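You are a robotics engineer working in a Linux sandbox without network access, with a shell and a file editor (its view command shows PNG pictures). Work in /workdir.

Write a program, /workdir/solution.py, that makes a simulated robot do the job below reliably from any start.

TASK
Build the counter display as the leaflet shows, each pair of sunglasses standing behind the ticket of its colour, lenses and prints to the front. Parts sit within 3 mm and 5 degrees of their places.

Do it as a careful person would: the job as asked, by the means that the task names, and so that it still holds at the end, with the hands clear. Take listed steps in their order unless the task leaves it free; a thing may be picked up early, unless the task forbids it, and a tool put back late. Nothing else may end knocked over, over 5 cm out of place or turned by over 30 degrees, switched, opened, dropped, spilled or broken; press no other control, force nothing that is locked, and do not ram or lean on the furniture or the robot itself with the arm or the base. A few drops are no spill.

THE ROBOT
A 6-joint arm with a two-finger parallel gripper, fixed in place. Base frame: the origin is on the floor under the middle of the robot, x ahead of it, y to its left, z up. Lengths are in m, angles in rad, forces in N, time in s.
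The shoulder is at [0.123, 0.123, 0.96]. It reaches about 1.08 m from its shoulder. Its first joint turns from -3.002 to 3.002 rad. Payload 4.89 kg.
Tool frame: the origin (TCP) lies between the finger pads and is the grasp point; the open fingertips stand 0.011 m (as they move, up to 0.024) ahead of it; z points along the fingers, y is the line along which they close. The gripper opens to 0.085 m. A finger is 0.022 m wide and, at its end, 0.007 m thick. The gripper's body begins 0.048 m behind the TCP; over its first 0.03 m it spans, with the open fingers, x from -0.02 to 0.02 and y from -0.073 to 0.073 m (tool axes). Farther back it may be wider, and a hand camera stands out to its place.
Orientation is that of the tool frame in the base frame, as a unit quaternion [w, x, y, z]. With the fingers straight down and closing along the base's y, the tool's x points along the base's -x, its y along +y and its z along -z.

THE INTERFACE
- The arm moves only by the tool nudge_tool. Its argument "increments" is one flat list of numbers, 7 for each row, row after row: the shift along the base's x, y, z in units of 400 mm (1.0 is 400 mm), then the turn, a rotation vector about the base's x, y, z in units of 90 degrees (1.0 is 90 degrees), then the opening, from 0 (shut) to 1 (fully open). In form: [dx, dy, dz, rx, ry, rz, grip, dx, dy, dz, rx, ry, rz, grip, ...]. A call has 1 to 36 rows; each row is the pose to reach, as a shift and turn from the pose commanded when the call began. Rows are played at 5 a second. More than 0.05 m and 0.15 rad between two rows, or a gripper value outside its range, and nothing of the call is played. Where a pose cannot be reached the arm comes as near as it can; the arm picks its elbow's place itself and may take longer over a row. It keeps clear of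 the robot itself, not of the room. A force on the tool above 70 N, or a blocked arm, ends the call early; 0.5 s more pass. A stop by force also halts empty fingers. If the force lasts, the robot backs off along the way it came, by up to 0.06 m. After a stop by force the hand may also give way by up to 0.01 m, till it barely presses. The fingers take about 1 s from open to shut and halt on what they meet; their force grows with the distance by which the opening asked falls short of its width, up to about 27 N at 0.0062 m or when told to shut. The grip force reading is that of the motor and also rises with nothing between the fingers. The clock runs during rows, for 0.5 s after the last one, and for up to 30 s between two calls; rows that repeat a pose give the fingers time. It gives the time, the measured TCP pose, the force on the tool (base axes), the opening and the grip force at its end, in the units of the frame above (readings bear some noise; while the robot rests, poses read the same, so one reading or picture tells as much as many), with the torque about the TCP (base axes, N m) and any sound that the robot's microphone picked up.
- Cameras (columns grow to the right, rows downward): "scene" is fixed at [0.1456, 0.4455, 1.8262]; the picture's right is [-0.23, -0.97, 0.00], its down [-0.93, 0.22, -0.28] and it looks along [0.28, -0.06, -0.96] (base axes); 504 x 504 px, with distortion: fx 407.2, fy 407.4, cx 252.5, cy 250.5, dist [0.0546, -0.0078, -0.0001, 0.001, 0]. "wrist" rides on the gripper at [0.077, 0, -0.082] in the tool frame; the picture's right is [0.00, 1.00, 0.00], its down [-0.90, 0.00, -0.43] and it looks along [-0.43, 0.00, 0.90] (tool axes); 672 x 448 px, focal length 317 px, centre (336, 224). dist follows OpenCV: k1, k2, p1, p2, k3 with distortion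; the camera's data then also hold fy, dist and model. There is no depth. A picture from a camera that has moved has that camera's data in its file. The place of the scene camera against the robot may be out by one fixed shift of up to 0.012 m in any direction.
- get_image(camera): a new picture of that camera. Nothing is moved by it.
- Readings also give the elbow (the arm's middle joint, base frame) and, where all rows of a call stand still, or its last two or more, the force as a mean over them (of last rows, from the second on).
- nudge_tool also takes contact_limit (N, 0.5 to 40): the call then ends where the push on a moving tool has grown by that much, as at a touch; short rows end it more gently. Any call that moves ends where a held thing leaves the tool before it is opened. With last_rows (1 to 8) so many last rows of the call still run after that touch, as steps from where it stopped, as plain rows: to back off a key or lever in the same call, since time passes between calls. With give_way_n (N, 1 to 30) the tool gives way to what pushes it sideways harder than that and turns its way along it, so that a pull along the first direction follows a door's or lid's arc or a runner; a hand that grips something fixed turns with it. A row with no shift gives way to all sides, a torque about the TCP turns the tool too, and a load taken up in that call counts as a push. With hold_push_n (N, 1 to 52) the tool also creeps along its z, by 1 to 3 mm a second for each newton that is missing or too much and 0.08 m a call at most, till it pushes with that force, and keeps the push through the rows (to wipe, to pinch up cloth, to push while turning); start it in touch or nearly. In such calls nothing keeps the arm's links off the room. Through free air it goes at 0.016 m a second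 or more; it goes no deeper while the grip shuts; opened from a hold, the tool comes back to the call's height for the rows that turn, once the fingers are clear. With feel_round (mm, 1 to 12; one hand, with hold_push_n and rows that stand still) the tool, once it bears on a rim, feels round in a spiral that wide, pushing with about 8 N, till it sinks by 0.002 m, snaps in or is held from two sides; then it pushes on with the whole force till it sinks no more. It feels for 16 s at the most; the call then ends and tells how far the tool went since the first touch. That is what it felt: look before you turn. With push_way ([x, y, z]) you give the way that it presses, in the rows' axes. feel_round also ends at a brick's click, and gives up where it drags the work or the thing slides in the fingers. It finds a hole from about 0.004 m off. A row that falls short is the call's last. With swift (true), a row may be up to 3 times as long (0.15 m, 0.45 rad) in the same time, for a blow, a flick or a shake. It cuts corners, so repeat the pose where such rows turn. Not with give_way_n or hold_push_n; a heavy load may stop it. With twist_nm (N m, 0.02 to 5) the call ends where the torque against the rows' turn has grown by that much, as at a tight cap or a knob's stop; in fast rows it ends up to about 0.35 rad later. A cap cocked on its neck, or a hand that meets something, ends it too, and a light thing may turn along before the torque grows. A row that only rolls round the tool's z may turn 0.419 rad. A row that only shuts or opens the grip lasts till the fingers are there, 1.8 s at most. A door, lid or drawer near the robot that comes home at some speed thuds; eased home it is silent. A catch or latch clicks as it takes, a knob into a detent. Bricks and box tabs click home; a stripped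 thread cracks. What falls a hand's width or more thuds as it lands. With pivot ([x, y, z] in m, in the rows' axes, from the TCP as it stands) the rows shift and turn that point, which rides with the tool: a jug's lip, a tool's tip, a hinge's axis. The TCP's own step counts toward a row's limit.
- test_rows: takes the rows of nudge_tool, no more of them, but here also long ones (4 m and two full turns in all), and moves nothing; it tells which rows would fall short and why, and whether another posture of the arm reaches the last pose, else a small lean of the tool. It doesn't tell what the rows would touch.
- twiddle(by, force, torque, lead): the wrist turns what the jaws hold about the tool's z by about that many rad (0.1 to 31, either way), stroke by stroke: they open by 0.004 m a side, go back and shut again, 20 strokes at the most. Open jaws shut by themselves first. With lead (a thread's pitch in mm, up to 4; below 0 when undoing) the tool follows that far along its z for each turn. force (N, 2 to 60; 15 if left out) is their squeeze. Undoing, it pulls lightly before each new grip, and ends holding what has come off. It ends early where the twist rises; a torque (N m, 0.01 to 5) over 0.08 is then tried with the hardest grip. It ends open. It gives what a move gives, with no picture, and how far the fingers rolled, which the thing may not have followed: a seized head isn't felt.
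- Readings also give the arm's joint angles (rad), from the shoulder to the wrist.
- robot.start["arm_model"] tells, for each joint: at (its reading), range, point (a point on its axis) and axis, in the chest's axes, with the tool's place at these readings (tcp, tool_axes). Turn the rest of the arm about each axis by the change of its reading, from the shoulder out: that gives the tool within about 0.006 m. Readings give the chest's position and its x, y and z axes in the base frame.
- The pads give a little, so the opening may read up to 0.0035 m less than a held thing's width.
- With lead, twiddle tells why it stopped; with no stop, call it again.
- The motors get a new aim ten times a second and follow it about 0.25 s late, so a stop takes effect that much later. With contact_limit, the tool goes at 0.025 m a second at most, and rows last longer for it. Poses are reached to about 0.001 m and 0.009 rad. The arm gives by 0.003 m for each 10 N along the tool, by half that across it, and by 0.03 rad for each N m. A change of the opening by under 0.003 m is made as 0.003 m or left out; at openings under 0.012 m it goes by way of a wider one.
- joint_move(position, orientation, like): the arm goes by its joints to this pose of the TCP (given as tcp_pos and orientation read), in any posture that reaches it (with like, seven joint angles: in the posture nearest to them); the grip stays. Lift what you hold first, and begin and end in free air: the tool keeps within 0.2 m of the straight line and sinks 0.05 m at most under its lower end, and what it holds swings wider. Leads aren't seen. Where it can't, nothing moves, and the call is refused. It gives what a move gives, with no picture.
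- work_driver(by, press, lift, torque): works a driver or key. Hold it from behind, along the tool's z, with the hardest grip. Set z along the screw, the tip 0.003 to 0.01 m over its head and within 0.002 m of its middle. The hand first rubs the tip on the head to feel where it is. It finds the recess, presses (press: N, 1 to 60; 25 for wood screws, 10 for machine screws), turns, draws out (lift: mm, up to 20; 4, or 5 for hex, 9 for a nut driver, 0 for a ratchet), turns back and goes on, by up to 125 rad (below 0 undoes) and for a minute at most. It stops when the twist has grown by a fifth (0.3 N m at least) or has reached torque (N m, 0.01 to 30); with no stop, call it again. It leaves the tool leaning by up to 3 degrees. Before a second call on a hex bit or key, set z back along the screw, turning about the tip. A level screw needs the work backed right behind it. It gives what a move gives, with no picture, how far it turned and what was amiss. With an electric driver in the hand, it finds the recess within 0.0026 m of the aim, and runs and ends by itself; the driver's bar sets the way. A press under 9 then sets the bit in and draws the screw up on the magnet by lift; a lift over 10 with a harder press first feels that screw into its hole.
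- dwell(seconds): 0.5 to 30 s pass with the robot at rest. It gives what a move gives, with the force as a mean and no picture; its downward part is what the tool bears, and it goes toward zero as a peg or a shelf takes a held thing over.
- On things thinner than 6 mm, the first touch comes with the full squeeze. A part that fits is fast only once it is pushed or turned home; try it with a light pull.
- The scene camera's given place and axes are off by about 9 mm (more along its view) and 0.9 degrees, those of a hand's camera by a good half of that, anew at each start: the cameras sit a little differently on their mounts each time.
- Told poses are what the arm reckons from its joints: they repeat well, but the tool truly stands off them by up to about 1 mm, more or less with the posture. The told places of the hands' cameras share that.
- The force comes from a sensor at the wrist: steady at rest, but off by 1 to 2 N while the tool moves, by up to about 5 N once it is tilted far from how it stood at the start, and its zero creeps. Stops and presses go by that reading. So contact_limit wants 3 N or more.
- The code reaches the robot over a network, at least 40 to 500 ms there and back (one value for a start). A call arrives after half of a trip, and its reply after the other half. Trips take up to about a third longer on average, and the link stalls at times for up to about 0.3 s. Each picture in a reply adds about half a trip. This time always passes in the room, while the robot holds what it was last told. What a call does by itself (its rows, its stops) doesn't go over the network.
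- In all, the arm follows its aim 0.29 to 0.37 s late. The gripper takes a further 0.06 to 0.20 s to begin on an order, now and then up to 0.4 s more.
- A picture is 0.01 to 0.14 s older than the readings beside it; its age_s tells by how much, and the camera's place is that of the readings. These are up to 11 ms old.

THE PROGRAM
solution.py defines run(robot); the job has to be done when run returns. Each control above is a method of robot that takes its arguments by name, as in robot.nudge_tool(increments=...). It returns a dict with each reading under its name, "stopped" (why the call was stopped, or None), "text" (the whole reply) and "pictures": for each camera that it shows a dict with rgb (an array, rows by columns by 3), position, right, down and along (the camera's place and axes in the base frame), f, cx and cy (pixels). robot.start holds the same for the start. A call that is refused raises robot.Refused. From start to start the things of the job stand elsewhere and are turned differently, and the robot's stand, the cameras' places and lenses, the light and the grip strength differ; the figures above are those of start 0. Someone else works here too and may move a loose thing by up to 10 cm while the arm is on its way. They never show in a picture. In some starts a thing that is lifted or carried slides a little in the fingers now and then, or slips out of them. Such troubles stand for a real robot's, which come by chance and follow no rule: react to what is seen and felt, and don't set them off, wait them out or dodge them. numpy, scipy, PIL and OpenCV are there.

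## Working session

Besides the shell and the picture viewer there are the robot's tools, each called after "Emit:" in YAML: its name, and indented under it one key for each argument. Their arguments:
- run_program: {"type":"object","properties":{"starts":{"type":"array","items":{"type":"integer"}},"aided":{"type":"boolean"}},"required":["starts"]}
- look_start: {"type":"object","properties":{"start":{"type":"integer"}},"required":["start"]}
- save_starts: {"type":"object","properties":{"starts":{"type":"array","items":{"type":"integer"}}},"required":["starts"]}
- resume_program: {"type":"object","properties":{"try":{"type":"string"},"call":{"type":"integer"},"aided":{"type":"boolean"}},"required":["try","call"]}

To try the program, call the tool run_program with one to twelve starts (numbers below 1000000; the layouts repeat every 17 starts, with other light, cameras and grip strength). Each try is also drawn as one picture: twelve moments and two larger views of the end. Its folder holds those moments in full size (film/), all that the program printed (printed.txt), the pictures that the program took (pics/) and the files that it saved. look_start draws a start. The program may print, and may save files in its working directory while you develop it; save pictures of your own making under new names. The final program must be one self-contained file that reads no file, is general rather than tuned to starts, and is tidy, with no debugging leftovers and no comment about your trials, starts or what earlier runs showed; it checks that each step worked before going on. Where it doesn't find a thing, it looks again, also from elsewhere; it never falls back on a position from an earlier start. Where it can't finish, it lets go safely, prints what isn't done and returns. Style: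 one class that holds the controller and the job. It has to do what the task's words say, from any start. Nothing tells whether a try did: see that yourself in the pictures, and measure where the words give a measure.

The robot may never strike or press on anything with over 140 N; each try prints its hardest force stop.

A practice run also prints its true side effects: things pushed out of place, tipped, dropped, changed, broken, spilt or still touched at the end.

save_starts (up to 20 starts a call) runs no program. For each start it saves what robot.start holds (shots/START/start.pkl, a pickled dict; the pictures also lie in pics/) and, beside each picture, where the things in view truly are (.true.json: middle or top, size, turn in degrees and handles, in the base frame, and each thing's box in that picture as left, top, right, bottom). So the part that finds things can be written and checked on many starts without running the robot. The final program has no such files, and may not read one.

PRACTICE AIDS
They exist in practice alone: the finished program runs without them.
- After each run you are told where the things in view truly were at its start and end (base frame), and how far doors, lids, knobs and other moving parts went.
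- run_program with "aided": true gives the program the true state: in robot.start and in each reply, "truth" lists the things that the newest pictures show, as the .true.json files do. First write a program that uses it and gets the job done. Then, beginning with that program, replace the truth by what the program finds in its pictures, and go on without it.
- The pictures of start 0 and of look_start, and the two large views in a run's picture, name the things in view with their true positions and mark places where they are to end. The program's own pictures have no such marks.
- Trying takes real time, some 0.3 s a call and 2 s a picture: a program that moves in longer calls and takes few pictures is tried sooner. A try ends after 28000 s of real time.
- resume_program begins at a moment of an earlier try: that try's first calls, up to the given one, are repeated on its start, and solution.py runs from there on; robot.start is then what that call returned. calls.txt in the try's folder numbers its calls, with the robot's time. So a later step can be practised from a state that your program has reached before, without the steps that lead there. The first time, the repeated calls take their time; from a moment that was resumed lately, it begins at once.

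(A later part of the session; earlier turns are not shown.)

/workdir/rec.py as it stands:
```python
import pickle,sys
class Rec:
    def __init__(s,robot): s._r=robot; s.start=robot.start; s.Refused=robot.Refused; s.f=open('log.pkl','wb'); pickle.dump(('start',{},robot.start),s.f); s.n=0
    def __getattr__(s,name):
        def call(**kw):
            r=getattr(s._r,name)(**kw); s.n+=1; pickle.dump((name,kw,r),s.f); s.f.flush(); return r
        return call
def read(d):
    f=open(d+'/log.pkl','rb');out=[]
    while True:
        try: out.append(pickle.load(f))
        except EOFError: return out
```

```bash
cd /workdir && cat lg.sh; sh lg.sh 039_start86 438 480 | cut -c1-220 | head -70
```

```text
# lg.sh run_start [from]
grep -v -E "travel (None|0|30) |stock|rack |plan " runs/$1/dbg.txt | sed -e 's/stopped in row \([0-9]*\): the force on the tool changed by as much[ a]*/touch@\1 /' | awk -v a=${2:-0} -v b=${3:-9999} '{n=substr($1,2)+0; if(n>=a&&n<=b) print}' | cut -c1-170
#439 base 0.81 147 [-0.67 0.15 0.53] -0.11
#439 placed cradle 1331 (0.83 0.70 [0.07 -0.47 0.32] [-0.45 0.24 0.62]) (0.83 0.70 [0.07 -0.47 0.32] [-0.45 0.24 0.62])
#439 placed ticket 290 (0.86 0.58 [0.56 -0.96 0.53] [-0.29 0.41 2.01]) (0.82 0.61 [0.60 -0.30 0.32] [1.91 0.55 1.11])
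#445 base 0.84 582 [0.07 -0.35 -0.39] -0.01
#445 placed upright 285 (0.97 0.60 [0.29 -0.99 0.24] [0.63 0.23 0.36]) (0.97 0.60 [0.29 -0.99 0.24] [0.63 0.23 0.36])
#445 placed upright 301 (0.91 0.60 [-0.37 -0.86 0.11] [0.29 -0.03 0.69]) (0.91 0.60 [-0.37 -0.86 0.11] [0.29 -0.03 0.69])
#445 placed header 898 (0.90 0.73 [0.51 -0.23 0.25] [0.49 0.10 0.29]) (0.90 0.73 [0.51 -0.23 0.25] [0.49 0.10 0.29])
#445 placed tall post 158 (0.90 0.50 [0.32 -1.21 -0.10] [0.00 0.22 0.11]) (0.90 0.50 [0.32 -1.21 -0.10] [0.00 0.22 0.11])
#445 placed tall post 155 (0.91 0.49 [-0.35 -0.94 -0.08] [-0.02 0.05 0.15]) (0.91 0.49 [-0.35 -0.94 -0.08] [-0.02 0.05 0.15])
#445 placed cradle 2030 (0.90 0.70 [0.39 0.40 0.48] [0.19 0.04 -0.04]) (0.90 0.70 [0.39 0.40 0.48] [0.19 0.04 -0.04])
#445 placed cradle 2178 (0.90 0.70 [-0.27 0.48 0.41] [0.16 0.13 0.15]) (0.90 0.70 [-0.27 0.48 0.41] [0.16 0.13 0.15])
#445 placed cradle 2383 (0.89 0.66 [0.19 -0.60 0.64] [0.21 0.15 0.13]) (0.89 0.66 [0.19 -0.60 0.64] [0.21 0.15 0.13])
#445 placed cradle 1918 (0.83 0.66 [-0.30 0.08 0.46] [0.18 0.11 0.62]) (0.83 0.66 [-0.30 0.08 0.46] [0.18 0.11 0.62])
#445 placed ticket 435 (0.72 0.52 [-0.24 0.02 -0.01] [-0.33 0.17 -0.01]) (0.77 0.52 [-0.54 -0.07 -0.58] [-0.74 2.21 -0.52])
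#445 placed ticket 435 (0.83 0.46 [-0.02 0.31 -0.44] [-0.13 -0.15 0.63]) (0.91 0.47 [-0.48 -0.33 -0.60] [-3.86 2.37 0.15])
#445 placed ticket 432 (0.72 0.54 [0.54 -0.48 0.15] [-0.02 -0.16 -0.03]) (0.73 0.54 [0.56 -0.55 0.16] [-0.38 -0.37 -0.15])
#445 placed ticket 432 (0.77 0.60 [0.02 -0.31 0.01] [-0.24 0.59 1.80]) (0.75 0.60 [0.19 0.05 -0.25] [0.62 1.27 1.59])
#445 ===== sunglasses blue [-85.0 -56.0 58.0]
#447 grasp 16.6 [-29.0 -2.21 52.5] 16.0 43.6
#449 pregrasp 0.23 766 [-2.21 2.96 0.01] [0.00 0.00 1.09]
#449 SETBACK the sunglasses is no longer where it was
#449 ===== sunglasses blue [-85.0 -56.0 58.0]
#451 grasp 16.4 [-29.0 -2.21 52.5] 16.0 43.6
#453 pregrasp 0.46 740 [0.68 -0.88 -0.14] [0.00 -0.00 -0.98]
#456 gripped 24.1 21.6 [-1.90 -0.10 0.40] [0.07 -0.43 -0.29]
#457 anchor 0.37 705 [0.58 -0.30 0.00] 0.01
#459 held sunglasses  (0.18 0.38 [-0.15 0.03 -0.26] -0.02) 
#459 travel 70 0 0.17 [24.0 10.9]
#461 held sunglasses  (0.13 0.41 [-0.09 -0.07 0.25] -0.07) 
#463 held sunglasses  (0.14 0.38 [0.30 0.00 -0.30] 0.05) 
#463 base 1.00 2 [-0.00 -0.33 0.27] -0.00
#463 carrier cradle 0.91 155 [0.65 0.71 0.37] [0.29 0.06 -0.45]
#465 align [0.02 -0.52 0.22]
#466 align [-0.58 0.28 -0.48]
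#467 align [0.42 -0.52 0.22]
#468 align [0.52 0.18 -0.48]
#469 insert (0 -0.80) 2.82 [-1.60 -0.10 -0.20] [-0.71 -0.94 2.68]
#475 base 0.60 140 [0.43 -0.29 0.54] 0.08
#475 placed cradle 793 (0.56 0.57 [-0.72 -3.15 -0.17] [1.11 0.07 0.61]) (0.56 0.57 [-0.72 -3.15 -0.17] [1.11 0.07 0.61])
#475 placed sunglasses 1162 (0.41 0.25 [1.54 -1.33 -0.47] [0.43 0.02 -1.98]) (0.47 0.28 [5.07 -3.60 2.52] [7.98 0.81 -2.33])
#475 ===== sunglasses yellow [85.0 -56.0 58.0]
#475 travel 70 0 23.2 [60.0 56.3]
#477 grasp 15.8 [-29.0 -2.21 52.5] 16.0 43.6
#479 pregrasp 0.82 712 [-0.27 -1.30 0.07] [0.00 0.00 0.48]
```

```bash
cd /workdir && echo "dict(state='039_start86/state449',seats=[16])" > resume.txt && cp wrapper.py solution.py
```

```text
(no output)
```

Emit:
resume_program:
  try: "039_start86"
  call: 449
  aided: true

```text
start 86: the program ran to its end; ended at 1059 s after 34 calls; force stops 0; side effects: none; picture: runs/043_start86/film.png
truly, at the start (base frame, m): display base middle [0.661, 0.541, 0.751], turned -48.0 degrees; short post middle [0.916, 0.009, 0.763], turned -103.0 degrees; display cradle middle [0.294, 0.584, 0.751], turned 142.0 degrees; blue ticket middle [0.557, 0.323, 0.757], turned -38.0 degrees; blue sunglasses middle [0.861, 0.281, 0.764], turned -44.0 degrees; short post middle [0.83, 0.162, 0.763], turned -104.0 degrees; display cradle middle [0.349, 0.692, 0.751], turned -41.0 degrees; yellow ticket middle [0.51, 0.36, 0.757], turned -38.0 degrees; yellow sunglasses middle [0.944, 0.339, 0.764], turned -15.0 degrees; tall post middle [0.897, 0.12, 0.794], turned -42.0 degrees; display cradle middle [0.462, 0.748, 0.751], turned -55.0 degrees; pink ticket middle [0.463, 0.397, 0.757], turned -38.0 degrees; pink sunglasses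 middle [0.677, 0.16, 0.764], turned -47.0 degrees; tall post middle [0.93, 0.157, 0.794], turned -42.0 degrees; display cradle middle [0.478, 0.928, 0.751], turned -32.0 degrees; green ticket middle [0.604, 0.286, 0.757], turned -38.0 degrees
truly, at the end (base frame, m): display base middle [0.639, 0.522, 0.751], turned -48.0 degrees; display cradle middle [0.589, 0.592, 0.843], turned -48.0 degrees; blue ticket middle [0.522, 0.531, 0.809], turned -48.0 degrees; blue sunglasses middle [0.541, 0.549, 0.822], turned -48.0 degrees; display cradle middle [0.651, 0.418, 0.793], turned -48.0 degrees; yellow ticket middle [0.636, 0.405, 0.809], turned -48.0 degrees; yellow sunglasses middle [0.944, 0.339, 0.764], turned -15.0 degrees; tall post middle [0.594, 0.595, 0.794], turned -48.0 degrees; display cradle middle [0.537, 0.544, 0.793], turned -48.0 degrees; pink ticket middle [0.575, 0.578, 0.859], turned -48.0 degrees; pink sunglasses middle [0.677, 0.16, 0.764], turned -47.0 degrees; display cradle middle [0.704, 0.466, 0.843], turned -47.0 degrees; green ticket middle [0.69, 0.453, 0.859], turned -47.0 degrees; green sunglasses middle [0.762, 0.25, 0.764], turned -16.0 degrees; grooved upright middle [0.643, 0.627, 0.829], turned -48.0 degrees; grooved upright middle [0.744, 0.516, 0.829], turned -47.0 degrees
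```

```bash
cd /workdir && sh lg.sh 043_start86 | cut -c1-200 | head -40; rm resume.txt; cat sm.py
```

```text
#1 ===== sunglasses blue [-85.0 -56.0 58.0]
#3 moved? sunglasses blue 0.47 679 0.74 57.1
#10 NOTE recover (0.71 0.55 1984 None [0.40 -0.29 0.52] [-0.00 -0.00 1.00]) (0.71 0.55 1984 None [0.40 -0.30 0.55] [-0.00 -0.00 1.00]) (0.70 0.55 1986 None [0.44 -0.33 0.
#10 grasp 16.5 [-29.0 -2.21 52.5] 16.0 43.6
#12 pregrasp 0.89 756 [0.07 -0.45 0.32] [0.00 0.00 -0.02]
#15 gripped 22.0 21.6 [-1.30 0.30 0.60] [0.24 -0.37 0.29]
#16 anchor 0.76 671 [0.11 -0.35 0.02] 0.02
#18 held sunglasses  (0.48 0.76 [0.01 0.25 -0.03] -0.01) 
#18 travel 70 0 0.09 [23.6 10.9]
#20 held sunglasses  (0.44 0.75 [0.03 0.08 -0.00] -0.02) 
#22 held sunglasses  (0.44 0.78 [0.03 0.11 -0.00] -0.03) 
#22 base 1.00 2 [-0.00 -0.39 0.27] -0.00
#22 carrier cradle 0.96 192 [0.51 0.06 -0.03] [0.24 0.07 -0.12]
#24 align [-0.55 0.18 0.06]
#25 align [0.65 -0.32 -0.04]
#26 align [-0.55 -0.12 -0.24]
#27 align [0.55 0.58 0.66]
#28 insert (0 0.30) 0.86 [-1.90 0.10 -0.10] [-0.09 0.32 0.86]
#34 base 0.99 88 [0.42 -0.06 0.29] 0.06
#34 placed cradle 743 (0.85 0.71 [-0.09 0.52 0.39] [0.66 0.07 -0.13]) (0.85 0.71 [-0.09 0.52 0.39] [0.66 0.07 -0.13])
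#34 placed sunglasses 1214 (0.78 0.51 [-0.56 0.34 0.29] [-0.58 -0.03 -0.31]) (0.78 0.52 [-0.57 0.31 0.49] [-0.40 0.04 -0.31])
# sm.py run... : only the unusual
import sys,re,glob,numpy as np,rec
from main import pose,apply,inv,DEG
def nums(s): return [float(x) for x in re.findall(r'-?\d+\.?\d*',s)]
SEAT={'ticket':[(x,y-25.5,z+27) for x in(-85,85) for y,z in((-56,42),(16,92))],'cradle':[(x,y-6,z+11) for x in(-85,85) for y,z in((-56,42),(16,92))],'sunglasses':[(x,y,z+39.7) for x in(-85,85) for y,z in((-56,42),(16,92))],
 'upright':[(-75,74,89),(75,74,89)],'acrylic mirror':[(0,74,91)],'tall post':[(-85,16,54),(85,16,54)],'short post':[(-85,-56,29),(85,-56,29)]}
def score(d):
    L=rec.read(d);seen={};B=None
    for a,k,r in L[-14:]:
        tr=r.get('truth') or [];tr=tr['things'] if isinstance(tr,dict) else tr
        for t in tr:
            if 'display base' in t['name']: B=pose(t['centre'][0]*1000,t['centre'][1]*1000,740,t['yaw']*DEG);by=t['yaw']
        for t in tr:
            kind=[k for k in SEAT if k in t['name']]
            if kind and B is not None:
                p=apply(inv(B),np.array(t['centre'])*1000);e=p-np.array(SEAT[kind[0]]);i=np.argmin(np.linalg.norm(e,axis=1))
                sym={'upright':180,'acrylic mirror':180,'tall post':90,'short post':90}.get(kind[0],360)
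                seen[(t['name'],i if kind[0] not in('ticket','sunglasses') else 0)]=(e[i],(t['yaw']-by+sym/2)%sym-sym/2,t.get('tilt',0))
    bad=['%s %s yaw%.0f tilt%s'%(k[0],np.round(e,0),y,t) for k,(e,y,t) in seen.items() if np.linalg.norm(e)>2.6 or abs(y)>3 or t>2]
    if seen: print('  truth n=%d bad=%d'%(len(seen),len(bad)),'; '.join(bad[:3]))
if __name__=='__main__':
  for d in [d for a in sys.argv[1:] for d in sorted(glob.glob('runs/'+a+'*'))]:
    print('==',d[5:],open(d+'/printed.txt').read().strip()[:160].replace('\n',' | '));cur='';ins=[];out=[];prev=None
    def flush():
        global ins,out
        global prev
        key=(cur.split()[1:],[re.sub(r'[-#\d.]+','',o)[:14] for o in out][-1:])
        if (len(ins)>1 or out) and not (key==prev and not ins): print(' ',cur,'ins',' '.join(ins[:9]),'|',' | '.join(out)[:300])
        prev=key
        ins=[];out=[]
    last=''
    for l in open(d+'/dbg.txt'):
        l=l.strip();w=l.split()
        if len(w)<2: continue
        if '=====' in l: flush();cur=w[0]+' '+' '.join(x for x in w[2:4] if x!='None' and x[0]!='[')
        elif w[1]=='insert': ins.append('%.0f'%nums(l.split(')')[1])[0])
        elif w[1]=='sank':
            if not 4.5<float(w[2])<8: out.append(l)
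        elif 'SLID' in l: v=nums(l.split('(')[-1]);(abs(v[4])>3 or abs(v[5])>3 or abs(v[2])>1.2) and out.append('%s slid%s x%.1f z%.1f r%.0f g%.2f'%(w[0],'J' if ' J ' in l else '',v[2],v[4],v[5],v[1]))
        elif w[1]=='placed': last=l
        elif 'NOTE askew' in l or 'NOTE cradle' in l: out.append(last)
        elif w[1] in('SETBACK','moved?','draw','NOTE') and 'costs' not in l: out.append(l[:110 if 'recover' in l else 70])
        elif w[1]=='travel' and nums(l.split(None,4)[4])[0]<-2: out.append(l)
    flush();score(d)
```

Emit:
run_program:
  starts: [89,90,91,92,93,94,95,96,97,98]
  aided: true

```text
start 89: the program ran to its end; ended at 1220 s after 627 calls; force stops 0; side effects: none; picture: runs/044_start89/film.png
truly, at the start (base frame, m): display base middle [0.668, 0.539, 0.751], turned -47.0 degrees; short post middle [0.665, 0.276, 0.763], turned -137.0 degrees; display cradle middle [0.26, 0.683, 0.751], turned 141.0 degrees; blue ticket middle [0.508, 0.39, 0.757], turned -38.0 degrees; blue sunglasses middle [0.835, 0.301, 0.764], turned -45.0 degrees; short post middle [0.898, 0.465, 0.763], turned -3.0 degrees; display cradle middle [0.358, 0.555, 0.751], turned 60.0 degrees; yellow ticket middle [0.461, 0.428, 0.757], turned -38.0 degrees; yellow sunglasses middle [0.868, 0.343, 0.764], turned -47.0 degrees; tall post middle [0.926, 0.152, 0.794], turned -30.0 degrees; display cradle middle [0.392, 0.712, 0.751], turned -44.0 degrees; pink ticket middle [0.414, 0.465, 0.757], turned -38.0 degrees; pink sunglasses middle [0.633, 0.232, 0.764], turned -42.0 degrees; tall post middle [0.951, 0.195, 0.794], turned -30.0 degrees; display cradle middle [0.472, 0.815, 0.751], turned 30.0 degrees; green ticket middle [0.555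, 0.353, 0.757], turned -38.0 degrees
truly, at the end (base frame, m): display base middle [0.645, 0.518, 0.751], turned -47.0 degrees; display cradle middle [0.542, 0.539, 0.793], turned -47.0 degrees; blue ticket middle [0.528, 0.525, 0.809], turned -47.0 degrees; blue sunglasses middle [0.547, 0.544, 0.822], turned -48.0 degrees; display cradle middle [0.657, 0.414, 0.793], turned -47.0 degrees; yellow ticket middle [0.642, 0.401, 0.809], turned -48.0 degrees; yellow sunglasses middle [0.663, 0.418, 0.822], turned -48.0 degrees; tall post middle [0.6, 0.591, 0.794], turned -47.0 degrees; display cradle middle [0.71, 0.462, 0.843], turned -47.0 degrees; pink ticket middle [0.581, 0.574, 0.859], turned -47.0 degrees; pink sunglasses middle [0.601, 0.592, 0.872], turned -49.0 degrees; tall post middle [0.715, 0.466, 0.794], turned 43.0 degrees; display cradle middle [0.596, 0.587, 0.843], turned -47.0 degrees; green ticket middle [0.696, 0.449, 0.859], turned -47.0 degrees; green sunglasses middle [0.715, 0.466, 0.872], turned -47.0 degrees; grooved upright middle [0.649, 0.623, 0.829], turned -47.0 degrees

start 90: the program ran to its end; ended at 1209 s after 550 calls; force stops 0; side effects: none; picture: runs/044_start90/film.png
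truly, at the start (base frame, m): display base middle [0.797, 0.038, 0.751], turned -90.0 degrees; short post middle [0.679, -0.248, 0.763], turned -113.0 degrees; display cradle middle [0.572, 0.382, 0.751], turned 93.0 degrees; blue ticket middle [0.558, 0.064, 0.757], turned -84.0 degrees; blue sunglasses middle [0.746, -0.235, 0.764], turned -90.0 degrees; short post middle [0.841, -0.206, 0.763], turned 98.0 degrees; display cradle middle [0.674, 0.336, 0.751], turned -90.0 degrees; yellow ticket middle [0.551, 0.124, 0.757], turned -84.0 degrees; yellow sunglasses middle [0.926, -0.234, 0.764], turned -123.0 degrees; tall post middle [0.706, -0.405, 0.794], turned -83.0 degrees; display cradle middle [0.766, 0.375, 0.751], turned -83.0 degrees; pink ticket middle [0.545, 0.183, 0.757], turned -84.0 degrees; pink sunglasses middle [0.579, -0.161, 0.764], turned -90.0 degrees; tall post middle [0.756, -0.399, 0.794], turned -83.0 degrees; display cradle middle [0.926, 0.374, 0.751], turned -167.0 degrees; green ticket middle [0.564, 0.004, 0.757], turned -84.0 degrees
truly, at the end (base frame, m): display base middle [0.797, 0.038, 0.751], turned -90.0 degrees; display cradle middle [0.807, 0.123, 0.843], turned -91.0 degrees; blue ticket middle [0.716, 0.124, 0.809], turned -91.0 degrees; blue sunglasses middle [0.743, 0.124, 0.822], turned -92.0 degrees; display cradle middle [0.735, -0.046, 0.793], turned -91.0 degrees; yellow ticket middle [0.715, -0.046, 0.809], turned -91.0 degrees; yellow sunglasses middle [0.741, -0.046, 0.822], turned -91.0 degrees; tall post middle [0.813, 0.122, 0.794], turned -90.0 degrees; display cradle middle [0.736, 0.124, 0.793], turned -91.0 degrees; pink ticket middle [0.788, 0.123, 0.859], turned -90.0 degrees; pink sunglasses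 middle [0.815, 0.122, 0.872], turned -92.0 degrees; tall post middle [0.812, -0.047, 0.794], turned 0.0 degrees; display cradle middle [0.806, -0.047, 0.843], turned -91.0 degrees; green ticket middle [0.787, -0.047, 0.859], turned -91.0 degrees; green sunglasses middle [0.813, -0.048, 0.872], turned -91.0 degrees; grooved upright middle [0.871, 0.112, 0.829], turned 90.0 degrees

start 91: the program ran to its end; ended at 1463 s after 613 calls; force stops 0; side effects: none; picture: runs/044_start91/film.png
truly, at the start (base frame, m): display base middle [0.561, 0.522, 0.751], turned -45.0 degrees; short post middle [0.647, 0.299, 0.763], turned -81.0 degrees; display cradle middle [0.217, 0.601, 0.751], turned 127.0 degrees; blue ticket middle [0.462, 0.322, 0.757], turned -50.0 degrees; blue sunglasses middle [0.779, 0.276, 0.764], turned -53.0 degrees; short post middle [0.683, 0.12, 0.763], turned -121.0 degrees; display cradle middle [0.282, 0.663, 0.751], turned -44.0 degrees; yellow ticket middle [0.424, 0.368, 0.757], turned -50.0 degrees; yellow sunglasses middle [0.828, 0.355, 0.764], turned -51.0 degrees; tall post middle [0.835, 0.144, 0.794], turned -40.0 degrees; display cradle middle [0.36, 0.717, 0.751], turned -51.0 degrees; pink ticket middle [0.386, 0.414, 0.757], turned -50.0 degrees; pink sunglasses middle [0.608, 0.189, 0.764], turned 98.0 degrees; tall post middle [0.867, 0.182, 0.794], turned -40.0 degrees; display cradle middle [0.556, 0.862, 0.751], turned -162.0 degrees; green ticket middle [0.501, 0.276, 0.757], turned -50.0 degrees
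truly, at the end (base frame, m): display base middle [0.561, 0.522, 0.751], turned -45.0 degrees; display cradle middle [0.508, 0.589, 0.843], turned -45.0 degrees; blue ticket middle [0.444, 0.525, 0.809], turned -45.0 degrees; blue sunglasses middle [0.462, 0.543, 0.822], turned -46.0 degrees; display cradle middle [0.578, 0.418, 0.793], turned -45.0 degrees; yellow ticket middle [0.564, 0.405, 0.809], turned -45.0 degrees; yellow sunglasses middle [0.583, 0.423, 0.822], turned -47.0 degrees; tall post middle [0.512, 0.593, 0.794], turned -45.0 degrees; display cradle middle [0.458, 0.538, 0.793], turned -45.0 degrees; pink ticket middle [0.494, 0.575, 0.859], turned -45.0 degrees; pink sunglasses middle [0.514, 0.593, 0.872], turned -46.0 degrees; tall post middle [0.633, 0.473, 0.794], turned 45.0 degrees; display cradle middle [0.629, 0.469, 0.843], turned -45.0 degrees; green ticket middle [0.615, 0.456, 0.859], turned -45.0 degrees; green sunglasses middle [0.634, 0.473, 0.872], turned -45.0 degrees; grooved upright middle [0.56, 0.627, 0.829], turned -46.0 degrees

start 92: the program ran to its end; ended at 1146 s after 584 calls; force stops 0; side effects: none; picture: runs/044_start92/film.png
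truly, at the start (base frame, m): display base middle [0.565, 0.52, 0.751], turned -44.0 degrees; short post middle [0.708, 0.115, 0.763], turned -164.0 degrees; display cradle middle [0.203, 0.599, 0.751], turned -41.0 degrees; blue ticket middle [0.444, 0.348, 0.757], turned -39.0 degrees; blue sunglasses middle [0.765, 0.285, 0.764], turned 142.0 degrees; short post middle [0.656, 0.119, 0.763], turned -134.0 degrees; display cradle middle [0.259, 0.663, 0.751], turned -45.0 degrees; yellow ticket middle [0.397, 0.386, 0.757], turned -39.0 degrees; yellow sunglasses middle [0.872, 0.356, 0.764], turned -71.0 degrees; tall post middle [0.862, 0.13, 0.794], turned -50.0 degrees; display cradle middle [0.343, 0.715, 0.751], turned -53.0 degrees; pink ticket middle [0.35, 0.423, 0.757], turned -39.0 degrees; pink sunglasses middle [0.582, 0.2, 0.764], turned -33.0 degrees; tall post middle [0.9, 0.162, 0.794], turned -50.0 degrees; display cradle middle [0.437, 0.878, 0.751], turned -118.0 degrees; green ticket middle [0.491, 0.311, 0.757], turned -39.0 degrees
truly, at the end (base frame, m): display base middle [0.565, 0.52, 0.751], turned -44.0 degrees; display cradle middle [0.461, 0.534, 0.793], turned -44.0 degrees; blue ticket middle [0.447, 0.52, 0.809], turned -44.0 degrees; blue sunglasses middle [0.466, 0.538, 0.822], turned -45.0 degrees; display cradle middle [0.585, 0.416, 0.793], turned -44.0 degrees; yellow ticket middle [0.571, 0.402, 0.809], turned -43.0 degrees; yellow sunglasses middle [0.589, 0.421, 0.822], turned -45.0 degrees; tall post middle [0.515, 0.59, 0.794], turned -44.0 degrees; display cradle middle [0.511, 0.586, 0.843], turned -44.0 degrees; pink ticket middle [0.498, 0.572, 0.859], turned -43.0 degrees; pink sunglasses middle [0.517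, 0.589, 0.872], turned -45.0 degrees; tall post middle [0.638, 0.473, 0.794], turned 47.0 degrees; display cradle middle [0.634, 0.468, 0.843], turned -43.0 degrees; green ticket middle [0.621, 0.454, 0.859], turned -44.0 degrees; green sunglasses middle [0.639, 0.473, 0.872], turned -43.0 degrees; grooved upright middle [0.562, 0.625, 0.829], turned -44.0 degrees

start 93: the program ran to its end; ended at 1519 s after 712 calls; force stops 1, the hardest at 72 N; side effects: show green pair on the floor; picture: runs/044_start93/film.png
truly, at the start (base frame, m): display base middle [0.503, 0.61, 0.751], turned -39.0 degrees; short post middle [0.642, 0.199, 0.763], turned -84.0 degrees; display cradle middle [0.158, 0.661, 0.751], turned -49.0 degrees; blue ticket middle [0.373, 0.398, 0.757], turned -47.0 degrees; blue sunglasses middle [0.707, 0.374, 0.764], turned -48.0 degrees; short post middle [0.508, 0.401, 0.763], turned -69.0 degrees; display cradle middle [0.211, 0.731, 0.751], turned -49.0 degrees; yellow ticket middle [0.332, 0.442, 0.757], turned -47.0 degrees; yellow sunglasses middle [0.823, 0.453, 0.764], turned -40.0 degrees; tall post middle [0.843, 0.233, 0.794], turned -40.0 degrees; display cradle middle [0.281, 0.806, 0.751], turned -44.0 degrees; pink ticket middle [0.291, 0.486, 0.757], turned -47.0 degrees; pink sunglasses middle [0.559, 0.267, 0.764], turned 160.0 degrees; tall post middle [0.876, 0.271, 0.794], turned -40.0 degrees; display cradle middle [0.392, 0.893, 0.751], turned 74.0 degrees; green ticket middle [0.413, 0.353, 0.757], turned -47.0 degrees
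truly, at the end (base frame, m): display base middle [0.503, 0.61, 0.751], turned -39.0 degrees; short post middle [0.533, 0.513, 0.769], turned -129.0 degrees; display cradle middle [0.529, 0.509, 0.793], turned -40.0 degrees; blue ticket middle [0.386, 0.602, 0.809], turned -39.0 degrees; blue sunglasses middle [0.402, 0.622, 0.822], turned -41.0 degrees; display cradle middle [0.575, 0.564, 0.843], turned -39.0 degrees; yellow ticket middle [0.517, 0.494, 0.809], turned -40.0 degrees; yellow sunglasses middle [0.534, 0.515, 0.822], turned -41.0 degrees; tall post middle [0.447, 0.676, 0.794], turned -39.0 degrees; display cradle middle [0.398, 0.617, 0.793], turned -39.0 degrees; pink ticket middle [0.431, 0.657, 0.859], turned -39.0 degrees; pink sunglasses middle [0.448, 0.678, 0.872], turned -41.0 degrees; display cradle middle [0.443, 0.672, 0.843], turned -39.0 degrees; green ticket middle [0.563, 0.549, 0.859], turned -39.0 degrees; grooved upright middle [0.492, 0.715, 0.829], turned -39.0 degrees; grooved upright middle [0.608, 0.62, 0.829], turned -39.0 degrees
Stopped: the arm was stopped on its way.
Not done: step 8, green sunglasses: the arm was stopped on its way.

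start 94: the program ran to its end; ended at 1212 s after 566 calls; force stops 0; side effects: none; picture: runs/044_start94/film.png
truly, at the start (base frame, m): display base middle [0.552, 0.587, 0.751], turned -48.0 degrees; short post middle [0.942, 0.313, 0.763], turned -117.0 degrees; display cradle middle [0.202, 0.607, 0.751], turned 132.0 degrees; blue ticket middle [0.392, 0.375, 0.757], turned -45.0 degrees; blue sunglasses middle [0.688, 0.342, 0.764], turned -58.0 degrees; short post middle [0.994, 0.278, 0.763], turned -79.0 degrees; display cradle middle [0.233, 0.697, 0.751], turned -40.0 degrees; yellow ticket middle [0.349, 0.417, 0.757], turned -45.0 degrees; yellow sunglasses middle [0.806, 0.418, 0.764], turned -73.0 degrees; tall post middle [0.781, 0.18, 0.794], turned -45.0 degrees; display cradle middle [0.306, 0.742, 0.751], turned -48.0 degrees; pink ticket middle [0.307, 0.459, 0.757], turned -45.0 degrees; pink sunglasses middle [0.589, 0.217, 0.764], turned 159.0 degrees; tall post middle [0.817, 0.216, 0.794], turned -45.0 degrees; display cradle middle [0.384, 0.823, 0.751], turned 100.0 degrees; green ticket middle [0.435, 0.333, 0.757], turned -45.0 degrees
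truly, at the end (base frame, m): display base middle [0.552, 0.587, 0.751], turned -48.0 degrees; display cradle middle [0.503, 0.657, 0.843], turned -48.0 degrees; blue ticket middle [0.435, 0.596, 0.809], turned -49.0 degrees; blue sunglasses middle [0.454, 0.614, 0.822], turned -50.0 degrees; display cradle middle [0.563, 0.482, 0.793], turned -49.0 degrees; yellow ticket middle [0.548, 0.469, 0.809], turned -48.0 degrees; yellow sunglasses middle [0.568, 0.486, 0.822], turned -49.0 degrees; tall post middle [0.508, 0.661, 0.794], turned -48.0 degrees; display cradle middle [0.616, 0.53, 0.843], turned -48.0 degrees; pink ticket middle [0.489, 0.644, 0.859], turned -49.0 degrees; pink sunglasses middle [0.509, 0.661, 0.872], turned -49.0 degrees; tall post middle [0.62, 0.534, 0.794], turned 42.0 degrees; display cradle middle [0.449, 0.609, 0.793], turned -49.0 degrees; green ticket middle [0.601, 0.517, 0.859], turned -48.0 degrees; green sunglasses middle [0.621, 0.534, 0.872], turned -48.0 degrees; grooved upright middle [0.558, 0.692, 0.829], turned 132.0 degrees

start 95: the program ran to its end; ended at 1171 s after 542 calls; force stops 0; side effects: none; picture: runs/044_start95/film.png
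truly, at the start (base frame, m): display base middle [0.542, 0.598, 0.751], turned -39.0 degrees; short post middle [0.818, 0.159, 0.763], turned -46.0 degrees; display cradle middle [0.109, 0.665, 0.751], turned -51.0 degrees; blue ticket middle [0.327, 0.468, 0.757], turned -46.0 degrees; blue sunglasses middle [0.719, 0.357, 0.764], turned -36.0 degrees; short post middle [0.88, 0.328, 0.763], turned 59.0 degrees; display cradle middle [0.201, 0.724, 0.751], turned -50.0 degrees; yellow ticket middle [0.285, 0.511, 0.757], turned -46.0 degrees; yellow sunglasses middle [0.808, 0.476, 0.764], turned -68.0 degrees; tall post middle [0.716, 0.184, 0.794], turned -43.0 degrees; display cradle middle [0.319, 0.786, 0.751], turned -64.0 degrees; pink ticket middle [0.243, 0.554, 0.757], turned -46.0 degrees; pink sunglasses middle [0.539, 0.255, 0.764], turned 124.0 degrees; tall post middle [0.751, 0.221, 0.794], turned -43.0 degrees; display cradle middle [0.385, 0.886, 0.751], turned 134.0 degrees; green ticket middle [0.369, 0.425, 0.757], turned -46.0 degrees
truly, at the end (base frame, m): display base middle [0.542, 0.598, 0.751], turned -39.0 degrees; display cradle middle [0.569, 0.497, 0.793], turned -39.0 degrees; blue ticket middle [0.425, 0.589, 0.809], turned -39.0 degrees; blue sunglasses middle [0.442, 0.609, 0.822], turned -39.0 degrees; display cradle middle [0.438, 0.604, 0.793], turned -40.0 degrees; yellow ticket middle [0.557, 0.481, 0.809], turned -39.0 degrees; yellow sunglasses middle [0.574, 0.502, 0.822], turned -41.0 degrees; tall post middle [0.486, 0.664, 0.794], turned -39.0 degrees; display cradle middle [0.615, 0.552, 0.843], turned -39.0 degrees; pink ticket middle [0.47, 0.645, 0.859], turned -39.0 degrees; pink sunglasses middle [0.487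, 0.665, 0.872], turned -40.0 degrees; tall post middle [0.618, 0.557, 0.794], turned -129.0 degrees; display cradle middle [0.483, 0.66, 0.843], turned -39.0 degrees; green ticket middle [0.602, 0.537, 0.859], turned -39.0 degrees; green sunglasses middle [0.619, 0.557, 0.872], turned -39.0 degrees; grooved upright middle [0.531, 0.703, 0.829], turned 141.0 degrees

start 96: the program ran to its end; ended at 1336 s after 558 calls; force stops 0; side effects: none; picture: runs/044_start96/film.png
truly, at the start (base frame, m): display base middle [0.532, 0.659, 0.751], turned 140.0 degrees; short post middle [0.84, 0.194, 0.763], turned -2.0 degrees; display cradle middle [0.223, 0.644, 0.751], turned -58.0 degrees; blue ticket middle [0.39, 0.454, 0.757], turned -47.0 degrees; blue sunglasses middle [0.738, 0.392, 0.764], turned -48.0 degrees; short post middle [0.883, 0.528, 0.763], turned 107.0 degrees; display cradle middle [0.238, 0.761, 0.751], turned -45.0 degrees; yellow ticket middle [0.349, 0.498, 0.757], turned -47.0 degrees; yellow sunglasses middle [0.766, 0.469, 0.764], turned 120.0 degrees; tall post middle [0.765, 0.237, 0.794], turned -43.0 degrees; display cradle middle [0.299, 0.823, 0.751], turned -45.0 degrees; pink ticket middle [0.308, 0.542, 0.757], turned -47.0 degrees; pink sunglasses middle [0.58, 0.32, 0.764], turned 127.0 degrees; tall post middle [0.8, 0.273, 0.794], turned -43.0 degrees; display cradle middle [0.389, 0.918, 0.751], turned 117.0 degrees; green ticket middle [0.431, 0.411, 0.757], turned -47.0 degrees
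truly, at the end (base frame, m): display base middle [0.532, 0.659, 0.751], turned 140.0 degrees; display cradle middle [0.637, 0.651, 0.793], turned 140.0 degrees; blue ticket middle [0.65, 0.666, 0.809], turned 140.0 degrees; blue sunglasses middle [0.632, 0.646, 0.822], turned 139.0 degrees; display cradle middle [0.59, 0.596, 0.843], turned 140.0 degrees; yellow ticket middle [0.519, 0.777, 0.809], turned 140.0 degrees; yellow sunglasses middle [0.502, 0.756, 0.822], turned 138.0 degrees; tall post middle [0.586, 0.592, 0.794], turned 50.0 degrees; display cradle middle [0.46, 0.706, 0.843], turned 140.0 degrees; pink ticket middle [0.603, 0.611, 0.859], turned 140.0 degrees; pink sunglasses middle [0.586, 0.591, 0.872], turned 138.0 degrees; display cradle middle [0.507, 0.761, 0.793], turned 140.0 degrees; green ticket middle [0.473, 0.722, 0.859], turned 139.0 degrees; green sunglasses middle [0.455, 0.702, 0.872], turned 140.0 degrees; grooved upright middle [0.541, 0.554, 0.829], turned 140.0 degrees; grooved upright middle [0.427, 0.651, 0.829], turned -40.0 degrees
Not done: step 2, mirror: the mirror does not sit right.

start 97: the program ran to its end; ended at 1417 s after 628 calls; force stops 0; side effects: none; picture: runs/044_start97/film.png
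truly, at the start (base frame, m): display base middle [0.437, 0.607, 0.751], turned -47.0 degrees; short post middle [0.763, 0.182, 0.763], turned -108.0 degrees; display cradle middle [0.051, 0.692, 0.751], turned -52.0 degrees; blue ticket middle [0.278, 0.445, 0.757], turned -43.0 degrees; blue sunglasses middle [0.597, 0.369, 0.764], turned -22.0 degrees; short post middle [0.444, 0.393, 0.763], turned -118.0 degrees; display cradle middle [0.129, 0.742, 0.751], turned -49.0 degrees; yellow ticket middle [0.234, 0.486, 0.757], turned -43.0 degrees; yellow sunglasses middle [0.704, 0.435, 0.764], turned -23.0 degrees; tall post middle [0.665, 0.219, 0.794], turned -46.0 degrees; display cradle middle [0.193, 0.787, 0.751], turned -45.0 degrees; pink ticket middle [0.19, 0.527, 0.757], turned -43.0 degrees; pink sunglasses middle [0.399, 0.307, 0.764], turned 93.0 degrees; tall post middle [0.701, 0.254, 0.794], turned -46.0 degrees; display cradle middle [0.276, 0.844, 0.751], turned 115.0 degrees; green ticket middle [0.322, 0.405, 0.757], turned -43.0 degrees
truly, at the end (base frame, m): display base middle [0.437, 0.607, 0.751], turned -47.0 degrees; display cradle middle [0.387, 0.676, 0.843], turned -47.0 degrees; blue ticket middle [0.32, 0.614, 0.809], turned -47.0 degrees; blue sunglasses middle [0.34, 0.633, 0.822], turned -49.0 degrees; display cradle middle [0.334, 0.627, 0.793], turned -47.0 degrees; yellow ticket middle [0.434, 0.49, 0.809], turned -47.0 degrees; yellow sunglasses middle [0.454, 0.508, 0.822], turned -49.0 degrees; tall post middle [0.391, 0.68, 0.794], turned -47.0 degrees; display cradle middle [0.502, 0.553, 0.843], turned -47.0 degrees; pink ticket middle [0.373, 0.663, 0.859], turned -47.0 degrees; pink sunglasses middle [0.391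, 0.681, 0.872], turned -49.0 degrees; tall post middle [0.507, 0.556, 0.794], turned 43.0 degrees; display cradle middle [0.449, 0.503, 0.793], turned -47.0 degrees; green ticket middle [0.488, 0.54, 0.859], turned -47.0 degrees; green sunglasses middle [0.508, 0.557, 0.872], turned -47.0 degrees; grooved upright middle [0.44, 0.713, 0.829], turned 133.0 degrees

start 98: the program ran to its end; ended at 1119 s after 563 calls; force stops 0; side effects: none; picture: runs/044_start98/film.png
truly, at the start (base frame, m): display base middle [0.477, 0.572, 0.751], turned -48.0 degrees; short post middle [0.739, 0.069, 0.763], turned 55.0 degrees; display cradle middle [0.083, 0.643, 0.751], turned 117.0 degrees; blue ticket middle [0.298, 0.389, 0.757], turned -42.0 degrees; blue sunglasses middle [0.62, 0.315, 0.764], turned -43.0 degrees; short post middle [0.563, 0.157, 0.763], turned -75.0 degrees; display cradle middle [0.167, 0.691, 0.751], turned -45.0 degrees; yellow ticket middle [0.254, 0.429, 0.757], turned -42.0 degrees; yellow sunglasses middle [0.671, 0.398, 0.764], turned -85.0 degrees; tall post middle [0.742, 0.209, 0.794], turned -37.0 degrees; display cradle middle [0.232, 0.772, 0.751], turned -28.0 degrees; pink ticket middle [0.209, 0.469, 0.757], turned -42.0 degrees; pink sunglasses middle [0.511, 0.242, 0.764], turned -13.0 degrees; tall post middle [0.772, 0.248, 0.794], turned -37.0 degrees; display cradle middle [0.395, 0.893, 0.751], turned 12.0 degrees; green ticket middle [0.342, 0.349, 0.757], turned -42.0 degrees
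truly, at the end (base frame, m): display base middle [0.477, 0.572, 0.751], turned -48.0 degrees; display cradle middle [0.374, 0.594, 0.793], turned -48.0 degrees; blue ticket middle [0.36, 0.581, 0.809], turned -48.0 degrees; blue sunglasses middle [0.38, 0.598, 0.822], turned -48.0 degrees; display cradle middle [0.488, 0.468, 0.793], turned -48.0 degrees; yellow ticket middle [0.474, 0.455, 0.809], turned -48.0 degrees; yellow sunglasses middle [0.494, 0.473, 0.822], turned -48.0 degrees; tall post middle [0.432, 0.646, 0.794], turned -48.0 degrees; display cradle middle [0.542, 0.516, 0.843], turned -47.0 degrees; pink ticket middle [0.413, 0.629, 0.859], turned -48.0 degrees; pink sunglasses middle [0.433, 0.646, 0.872], turned -49.0 degrees; tall post middle [0.547, 0.52, 0.794], turned 42.0 degrees; display cradle middle [0.428, 0.642, 0.843], turned -48.0 degrees; green ticket middle [0.528, 0.503, 0.859], turned -47.0 degrees; green sunglasses middle [0.548, 0.521, 0.872], turned -48.0 degrees; grooved upright middle [0.481, 0.677, 0.829], turned 132.0 degrees
```

```bash
cd /workdir; python3 sm.py 044 | cut -c1-330 | head -70
```

```text
== 044_start89 
   ins  | #35 draw [-23.6 -21.9 0.00] 10.00
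  #311 cradle ins  | #322 SETBACK the cradle left the fingers
  #322 cradle ins 0 | #329 NOTE recover (0.92 0.73 2606 None [0.68 1.87 -0.11] [0.00 0.00 1.00]) (0.92 0.73 2606 None [0.68 1.87 -0.
  #485 sunglasses yellow ins 5 6 7 7 | #497 slid x-1.9 z0.3 r6 g0.57 | #542 SETBACK the sunglasses did not go into its seat
  truth n=15 bad=0 
== 044_start90 
  truth n=15 bad=0 
== 044_start91 
  #166 tall post ins  | #175 SETBACK the tall post left the fingers
  #175 tall post ins 0 | #182 NOTE recover (0.90 0.72 703 post rack [0.79 -0.93 5.90] [-0.00 0.00 1.00]) (0.91 0.64 703 post rack [0.78
  #271 cradle ins  | #275 SETBACK the cradle is no longer where it was
  #286 cradle ins -1 | #293 NOTE recover (0.84 0.75 2489 None [-86.5 33.0 -0.06] [-0.00 0.00 1.00]) (0.83 0.75 2489 None [-86.5 33.0  | #299 NOTE recover (0.77 0.72 2430 None [0.03 0.07 0.01] [0.00 0.00 1.00]) (0.77 0.72 2430 None [0.03 0.07 0.01
  #420 ticket pink ins  | #431 SETBACK the ticket left the fingers
  #431 ticket pink ins 6 | #438 NOTE recover (0.94 0.62 372 ticket rack [0.44 0.34 4.70] [-0.00 0.00 1.00]) (0.94 0.53 375 ticket rack [0
  #572 sunglasses green ins 2 | #601 draw [2.47 2.48 0.00] 5.00
  truth n=15 bad=0 
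== 044_start92 
  #183 short post ins 12 -0 | 
  #504 sunglasses pink ins 2 | #530 placed sunglasses 1153 (0.78 0.47 [2.79 -0.23 0.35] [0.38 0.46 -0.75]) (0.78 0.46 [2.78 -0.23 0.43] [0.44 0.46 -0.76]) | #530 SETBACK the sunglasses does not sit right
  truth n=15 bad=0 
== 044_start93 Stopped: the arm was stopped on its way. | Not done: step 8, green sunglasses: the arm was stopped on its way.
  #85 mirror ins 151 150 150 150 151 151 151 150 150 | 
  #267 tall post ins  | #278 SETBACK the tall post left the fingers
  #278 tall post ins 0 | #285 NOTE recover (0.77 0.61 728 post rack [20.5 -18.9 5.37] [-0.00 0.00 1.00]) (0.76 0.53 735 post rack [20.4
  #331 short post ins 12 -3 | #341 slid x-0.1 z14.8 r-0 g0.71 | #353 slidJ x1.7 z-0.3 r-8 g0.83
  #442 cradle ins  | #446 SETBACK the cradle is no longer where it was
  #446 cradle ins 0 | #448 moved? cradle None 0.02 670 0.58 92.0
  #656 sunglasses green ins  | #667 SETBACK the sunglasses left the fingers
  #667 sunglasses green ins  | #674 NOTE recover (0.50 0.47 1823 None [16.7 -54.0 -9.72] [-0.00 1.00 -0.00]) (0.51 0.42 1825 None [16.7 -54.0 | #680 NOTE recover (0.54 0.44 2033 None [0.19 -0.14 0.43] [-0.00 1.00 -0.00]) (0.53 0.44 2035 None [0.20 -0.12  | #680 NOTE stand up 13.1 [-0.00 0.00 1.00] [325.7 -306.5] [[0.28 -0.96  | 
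  #699 sunglasses green ins  | #701 SETBACK the arm was stopped on its way
  truth n=15 bad=0 
== 044_start94 
  #233 cradle ins -0 | #245 slid x0.1 z5.8 r-0 g0.80
  #280 cradle ins 0 | #293 slid x-0.1 z0.1 r6 g0.79
  #465 sunglasses yellow ins 2 | #488 placed sunglasses 1105 (0.82 0.50 [5.00 0.28 0.13] [-1.05 0.07 -1.34]) (0.81 0.50 [4.98 0.28 0.18] [-1.01 0.08 -1.34]) | #488 SETBACK the sunglasses does not sit right
  truth n=15 bad=0 
== 044_start95 
  truth n=15 bad=0 
== 044_start96 Not done: step 2, mirror: the mirror does not sit right.
  #234 cradle ins  | #238 SETBACK the cradle is no longer where it was
  #238 cradle ins -0 | #240 moved? cradle None 0.12 672 0.77 59.6 | #251 slid x0.1 z5.4 r0 g0.96
  #419 ticket green ins 6 | #453 NOTE final mirror None [0.00 74.0]
  #528 sunglasses green ins 2 | #558 NOTE final mirror None [0.00 74.0]
  truth n=15 bad=0 
== 044_start97 
  #227 cradle ins  | #238 SETBACK the cradle left the fingers
  #238 cradle ins -5 | #245 NOTE recover (0.60 0.66 2446 None [26.9 -20.9 -38.2] [0.00 0.30 0.90]) (0.60 0.66 2446 None [26.9 -20.9 - | #251 NOTE recover (0.56 0.70 2442 None [-0.38 0.39 1.51] [0.00 0.30 0.90]) (0.56 0.65 2443 None [-0.52 0.48 1.
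  #271 cradle ins  | #280 SETBACK the cradle left the fingers
  #280 cradle ins -0 | #287 NOTE recover (0.77 0.73 2507 None [0.52 0.07 0.37] [-0.00 0.00 1.00]) (0.77 0.73 2507 None [0.52 0.07 0.3
  #308 cradle ins  | #312 SETBACK the cradle is no longer where it was
  #312 cradle ins -0 | #314 moved? cradle None 0.18 670 0.72 50.4
  #523 sunglasses pink ins 2 | #536 slid x-0.5 z5.0 r-2 g0.50 | #550 placed sunglasses 1111 (0.75 0.46 [1.74 2.40 -0.19] [-0.77 0.03 -2.26]) (0.77 0.46 [1.76 2.43 -0.00] [-0.61 0.18 -2.24]) | #550 SETBACK the sunglasses does not sit right
  #550 sunglasses pink ins 2 | #574 placed sunglasses 1104 (0.78 0.46 [3.38 0.39 0.00] [-0.24 0.02 -0.29]) (0.78 0.46 [3.60 0.45 0.31] [0.27 0.36 -0.16]) | #574 SETBACK the sunglasses does not sit right
  truth n=15 bad=1 blue sunglasses [-0.  3.  0.] yaw-2 tilt0
== 044_start98 
  #441 sunglasses blue ins  | #445 SETBACK the sunglasses is no longer where it was
  #445 sunglasses blue ins 2 | #452 NOTE recover (0.71 0.56 1858 None [50.6 -14.4 0.15] [0.00 -0.00 1.00]) (0.71 0.56 1858 None [50.6 -14.4 0 | #458 NOTE recover (0.74 0.59 1990 None [0.00 -0.10 0.01] [0.00 -0.00 1.00]) (0.73 0.59 2007 None [0.03 -0.08 -
  truth n=15 bad=0 
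```

```bash
cd /workdir && sh lg.sh 044_start93 655 720 | cut -c1-200 | head -60; sed -n 680,712p runs/044_start93/calls.txt | tr '\n' ';'
```

```text
#656 base 0.72 161 [0.27 -1.09 0.18] 0.00
#656 placed cradle 912 (0.79 0.62 [-0.74 0.39 1.32] [0.31 0.09 0.11]) (0.79 0.62 [-0.74 0.39 1.32] [0.31 0.09 0.11])
#656 placed sunglasses 1159 (0.69 0.45 [0.17 1.16 -0.37] [-0.35 -0.14 -1.62]) (0.70 0.44 [0.13 1.42 -0.14] [0.56 -0.18 -1.64])
#656 ===== sunglasses green [85.0 16.0 108.0]
#658 grasp 10.5 [31.3 -0.29 51.5] 24.0 47.4
#660 pregrasp 0.79 647 [-0.09 0.28 0.03] [0.00 0.00 -0.02]
#663 gripped 25.2 25.4 [1.00 2.20 -1.10] [-0.15 0.17 -0.02]
#664 anchor 0.72 528 [-0.51 0.57 -0.01] 0.04
#666 held sunglasses  (0.39 0.69 [0.10 0.07 -0.19] 0.02) 
#667   move stopped in row 4: the held thing left the tool; the commande [39.9 -231.0 -1.80] gap 0.00 F [0.90 2.40 -1.30] ()
#667 SETBACK the sunglasses left the fingers
#667 ===== sunglasses green [85.0 16.0 108.0]
#674 NOTE recover (0.50 0.47 1823 None [16.7 -54.0 -9.72] [-0.00 1.00 -0.00]) (0.51 0.42 1825 None [16.7 -54.0 -9.51] [-0.00 1.00 -0.00])
#680 NOTE recover (0.54 0.44 2033 None [0.19 -0.14 0.43] [-0.00 1.00 -0.00]) (0.53 0.44 2035 None [0.20 -0.12 0.33] [-0.00 1.00 0.00]) (0.51 0.41 2033 None [-0.06 0.37 1.
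#680 NOTE stand up 13.1 [-0.00 0.00 1.00] [325.7 -306.5] [[0.28 -0.96 -0.00] [-4.81 19.8 33.5]]
#680 grasp 3.91 [-4.81 19.8 33.5] 90.0 24.0
#682 pregrasp 0.56 594 [1.83 -0.29 0.37] [-0.00 0.19 -0.00]
#685 gripped 6.80 6.00 [2.20 0.60 -1.40] [0.63 0.29 0.44]
#686 anchor 0.46 406 [0.41 0.01 -0.24] 0.01
#688 held sunglasses  (0.18 0.43 [0.01 -0.00 0.27] -0.02) (0.24 0.51 [0.58 -0.19 5.55] -3.67) SLID
#692 held sunglasses  (0.26 0.59 [-0.11 0.43 0.10] 0.03) 
#693   move touch@6 [-0.49 -0.66 7.61] gap 6.80 F [-0.90 2.80 -0.40] ()
#693 rested [-0.90 2.80 -0.40] [-0.27 1.03 1.44]
#698   move stopped in row 15: the force on the tool passed its limit at [-0.29 -5.25 24.7] gap 28.0 F [2.40 -1.50 26.4] ()
#699   move stopped in row 4: the held thing left the tool; the commande [0.70 1.50 -6.31] gap 13.2 F [-1.50 2.80 -1.20] ()
#699 ===== sunglasses green [85.0 16.0 108.0]
#700   move None [-0.20 -0.40 0.00] gap 13.2 F [-1.60 2.90 -0.80] (heard: thud)
#701   move None [9.18 -67.6 -155.4] gap 85.2 F [-1.30 2.70 -1.30] (out of reach, approached as far as the arm can: row 1 (row 1: the arm can't take that pose heard: thud
#701 SETBACK the arm was stopped on its way
#701 ===== sunglasses green [85.0 16.0 108.0]
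#703   move None [7.88 -67.3 -129.2] gap 85.2 F [-1.70 3.20 -1.40] (out of reach, approached as far as the arm can: row 1 (row 1: the arm can't take that pose)
#703 SETBACK the arm was stopped on its way
#703 ===== sunglasses green [85.0 16.0 108.0]
#705   move None [7.68 -67.3 -104.1] gap 85.2 F [-1.50 2.80 -1.20] (out of reach, approached as far as the arm can: row 1 (row 1: the arm can't take that pose)
#705 SETBACK the arm was stopped on its way
#705 ===== sunglasses green [85.0 16.0 108.0]
#707   move None [7.38 -67.6 -78.6] gap 85.2 F [-1.40 2.90 -1.40] (out of reach, approached as far as the arm can: row 1 (row 1: the arm can't take that pose)
#707 SETBACK the arm was stopped on its way
#707 ===== sunglasses green [85.0 16.0 108.0]
#709   move None [7.38 -67.6 -75.9] gap 85.2 F [-1.80 2.50 -1.10] (out of reach, approached as far as the arm can: row 1 (row 1: the arm can't take that pose)
#709 SETBACK the arm was stopped on its way
#709 ===== sunglasses green [85.0 16.0 108.0]
#711   move None [7.38 -67.7 -50.9] gap 85.2 F [-1.40 2.80 -1.10] (out of reach, approached as far as the arm can: row 1 (row 1: the arm can't take that pose)
#711 SETBACK the arm was stopped on its way
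#712   move None [210.2 -459.4 -28.8] gap 85.2 F [-1.50 2.30 -1.20] (out of reach, approached as far as the arm can: row 1 (row 1: the arm can't take that pose)
680 1422.7 s get_image;681 1440.2 s nudge_tool;682 1440.5 s get_image;683 1442.6 s nudge_tool;684 1445.4 s nudge_tool;685 1447.5 s nudge_tool;686 1447.8 s get_image;687 1450.6 s nudge_tool;688 1450.8 s get_image;689 1453.3 s nudge_tool;690 1461.7 s nudge_tool;691 1463.8 s nudge_tool;692 1464.1 s get_image;693 1466.5 s nudge_tool;694 1468.2 s nudge_tool;695 1476.4 s nudge_tool;696 1484.5 s nudge_tool;697 1492.7 s nudge_tool;698 1496.3 s nudge_tool;699 1498.3 s nudge_tool;700 1500.1 s nudge_tool;701 1501.9 s nudge_tool;702 1503.7 s nudge_tool;703 1505.0 s nudge_tool;704 1506.8 s nudge_tool;705 1507.9 s nudge_tool;706 1509.7 s nudge_tool;707 1511.6 s nudge_tool;708 1513.1 s nudge_tool;709 1514.3 s nudge_tool;710 1516.1 s nudge_tool;711 1517.3 s nudge_tool;712 1518.7 s nudge_tool;
```

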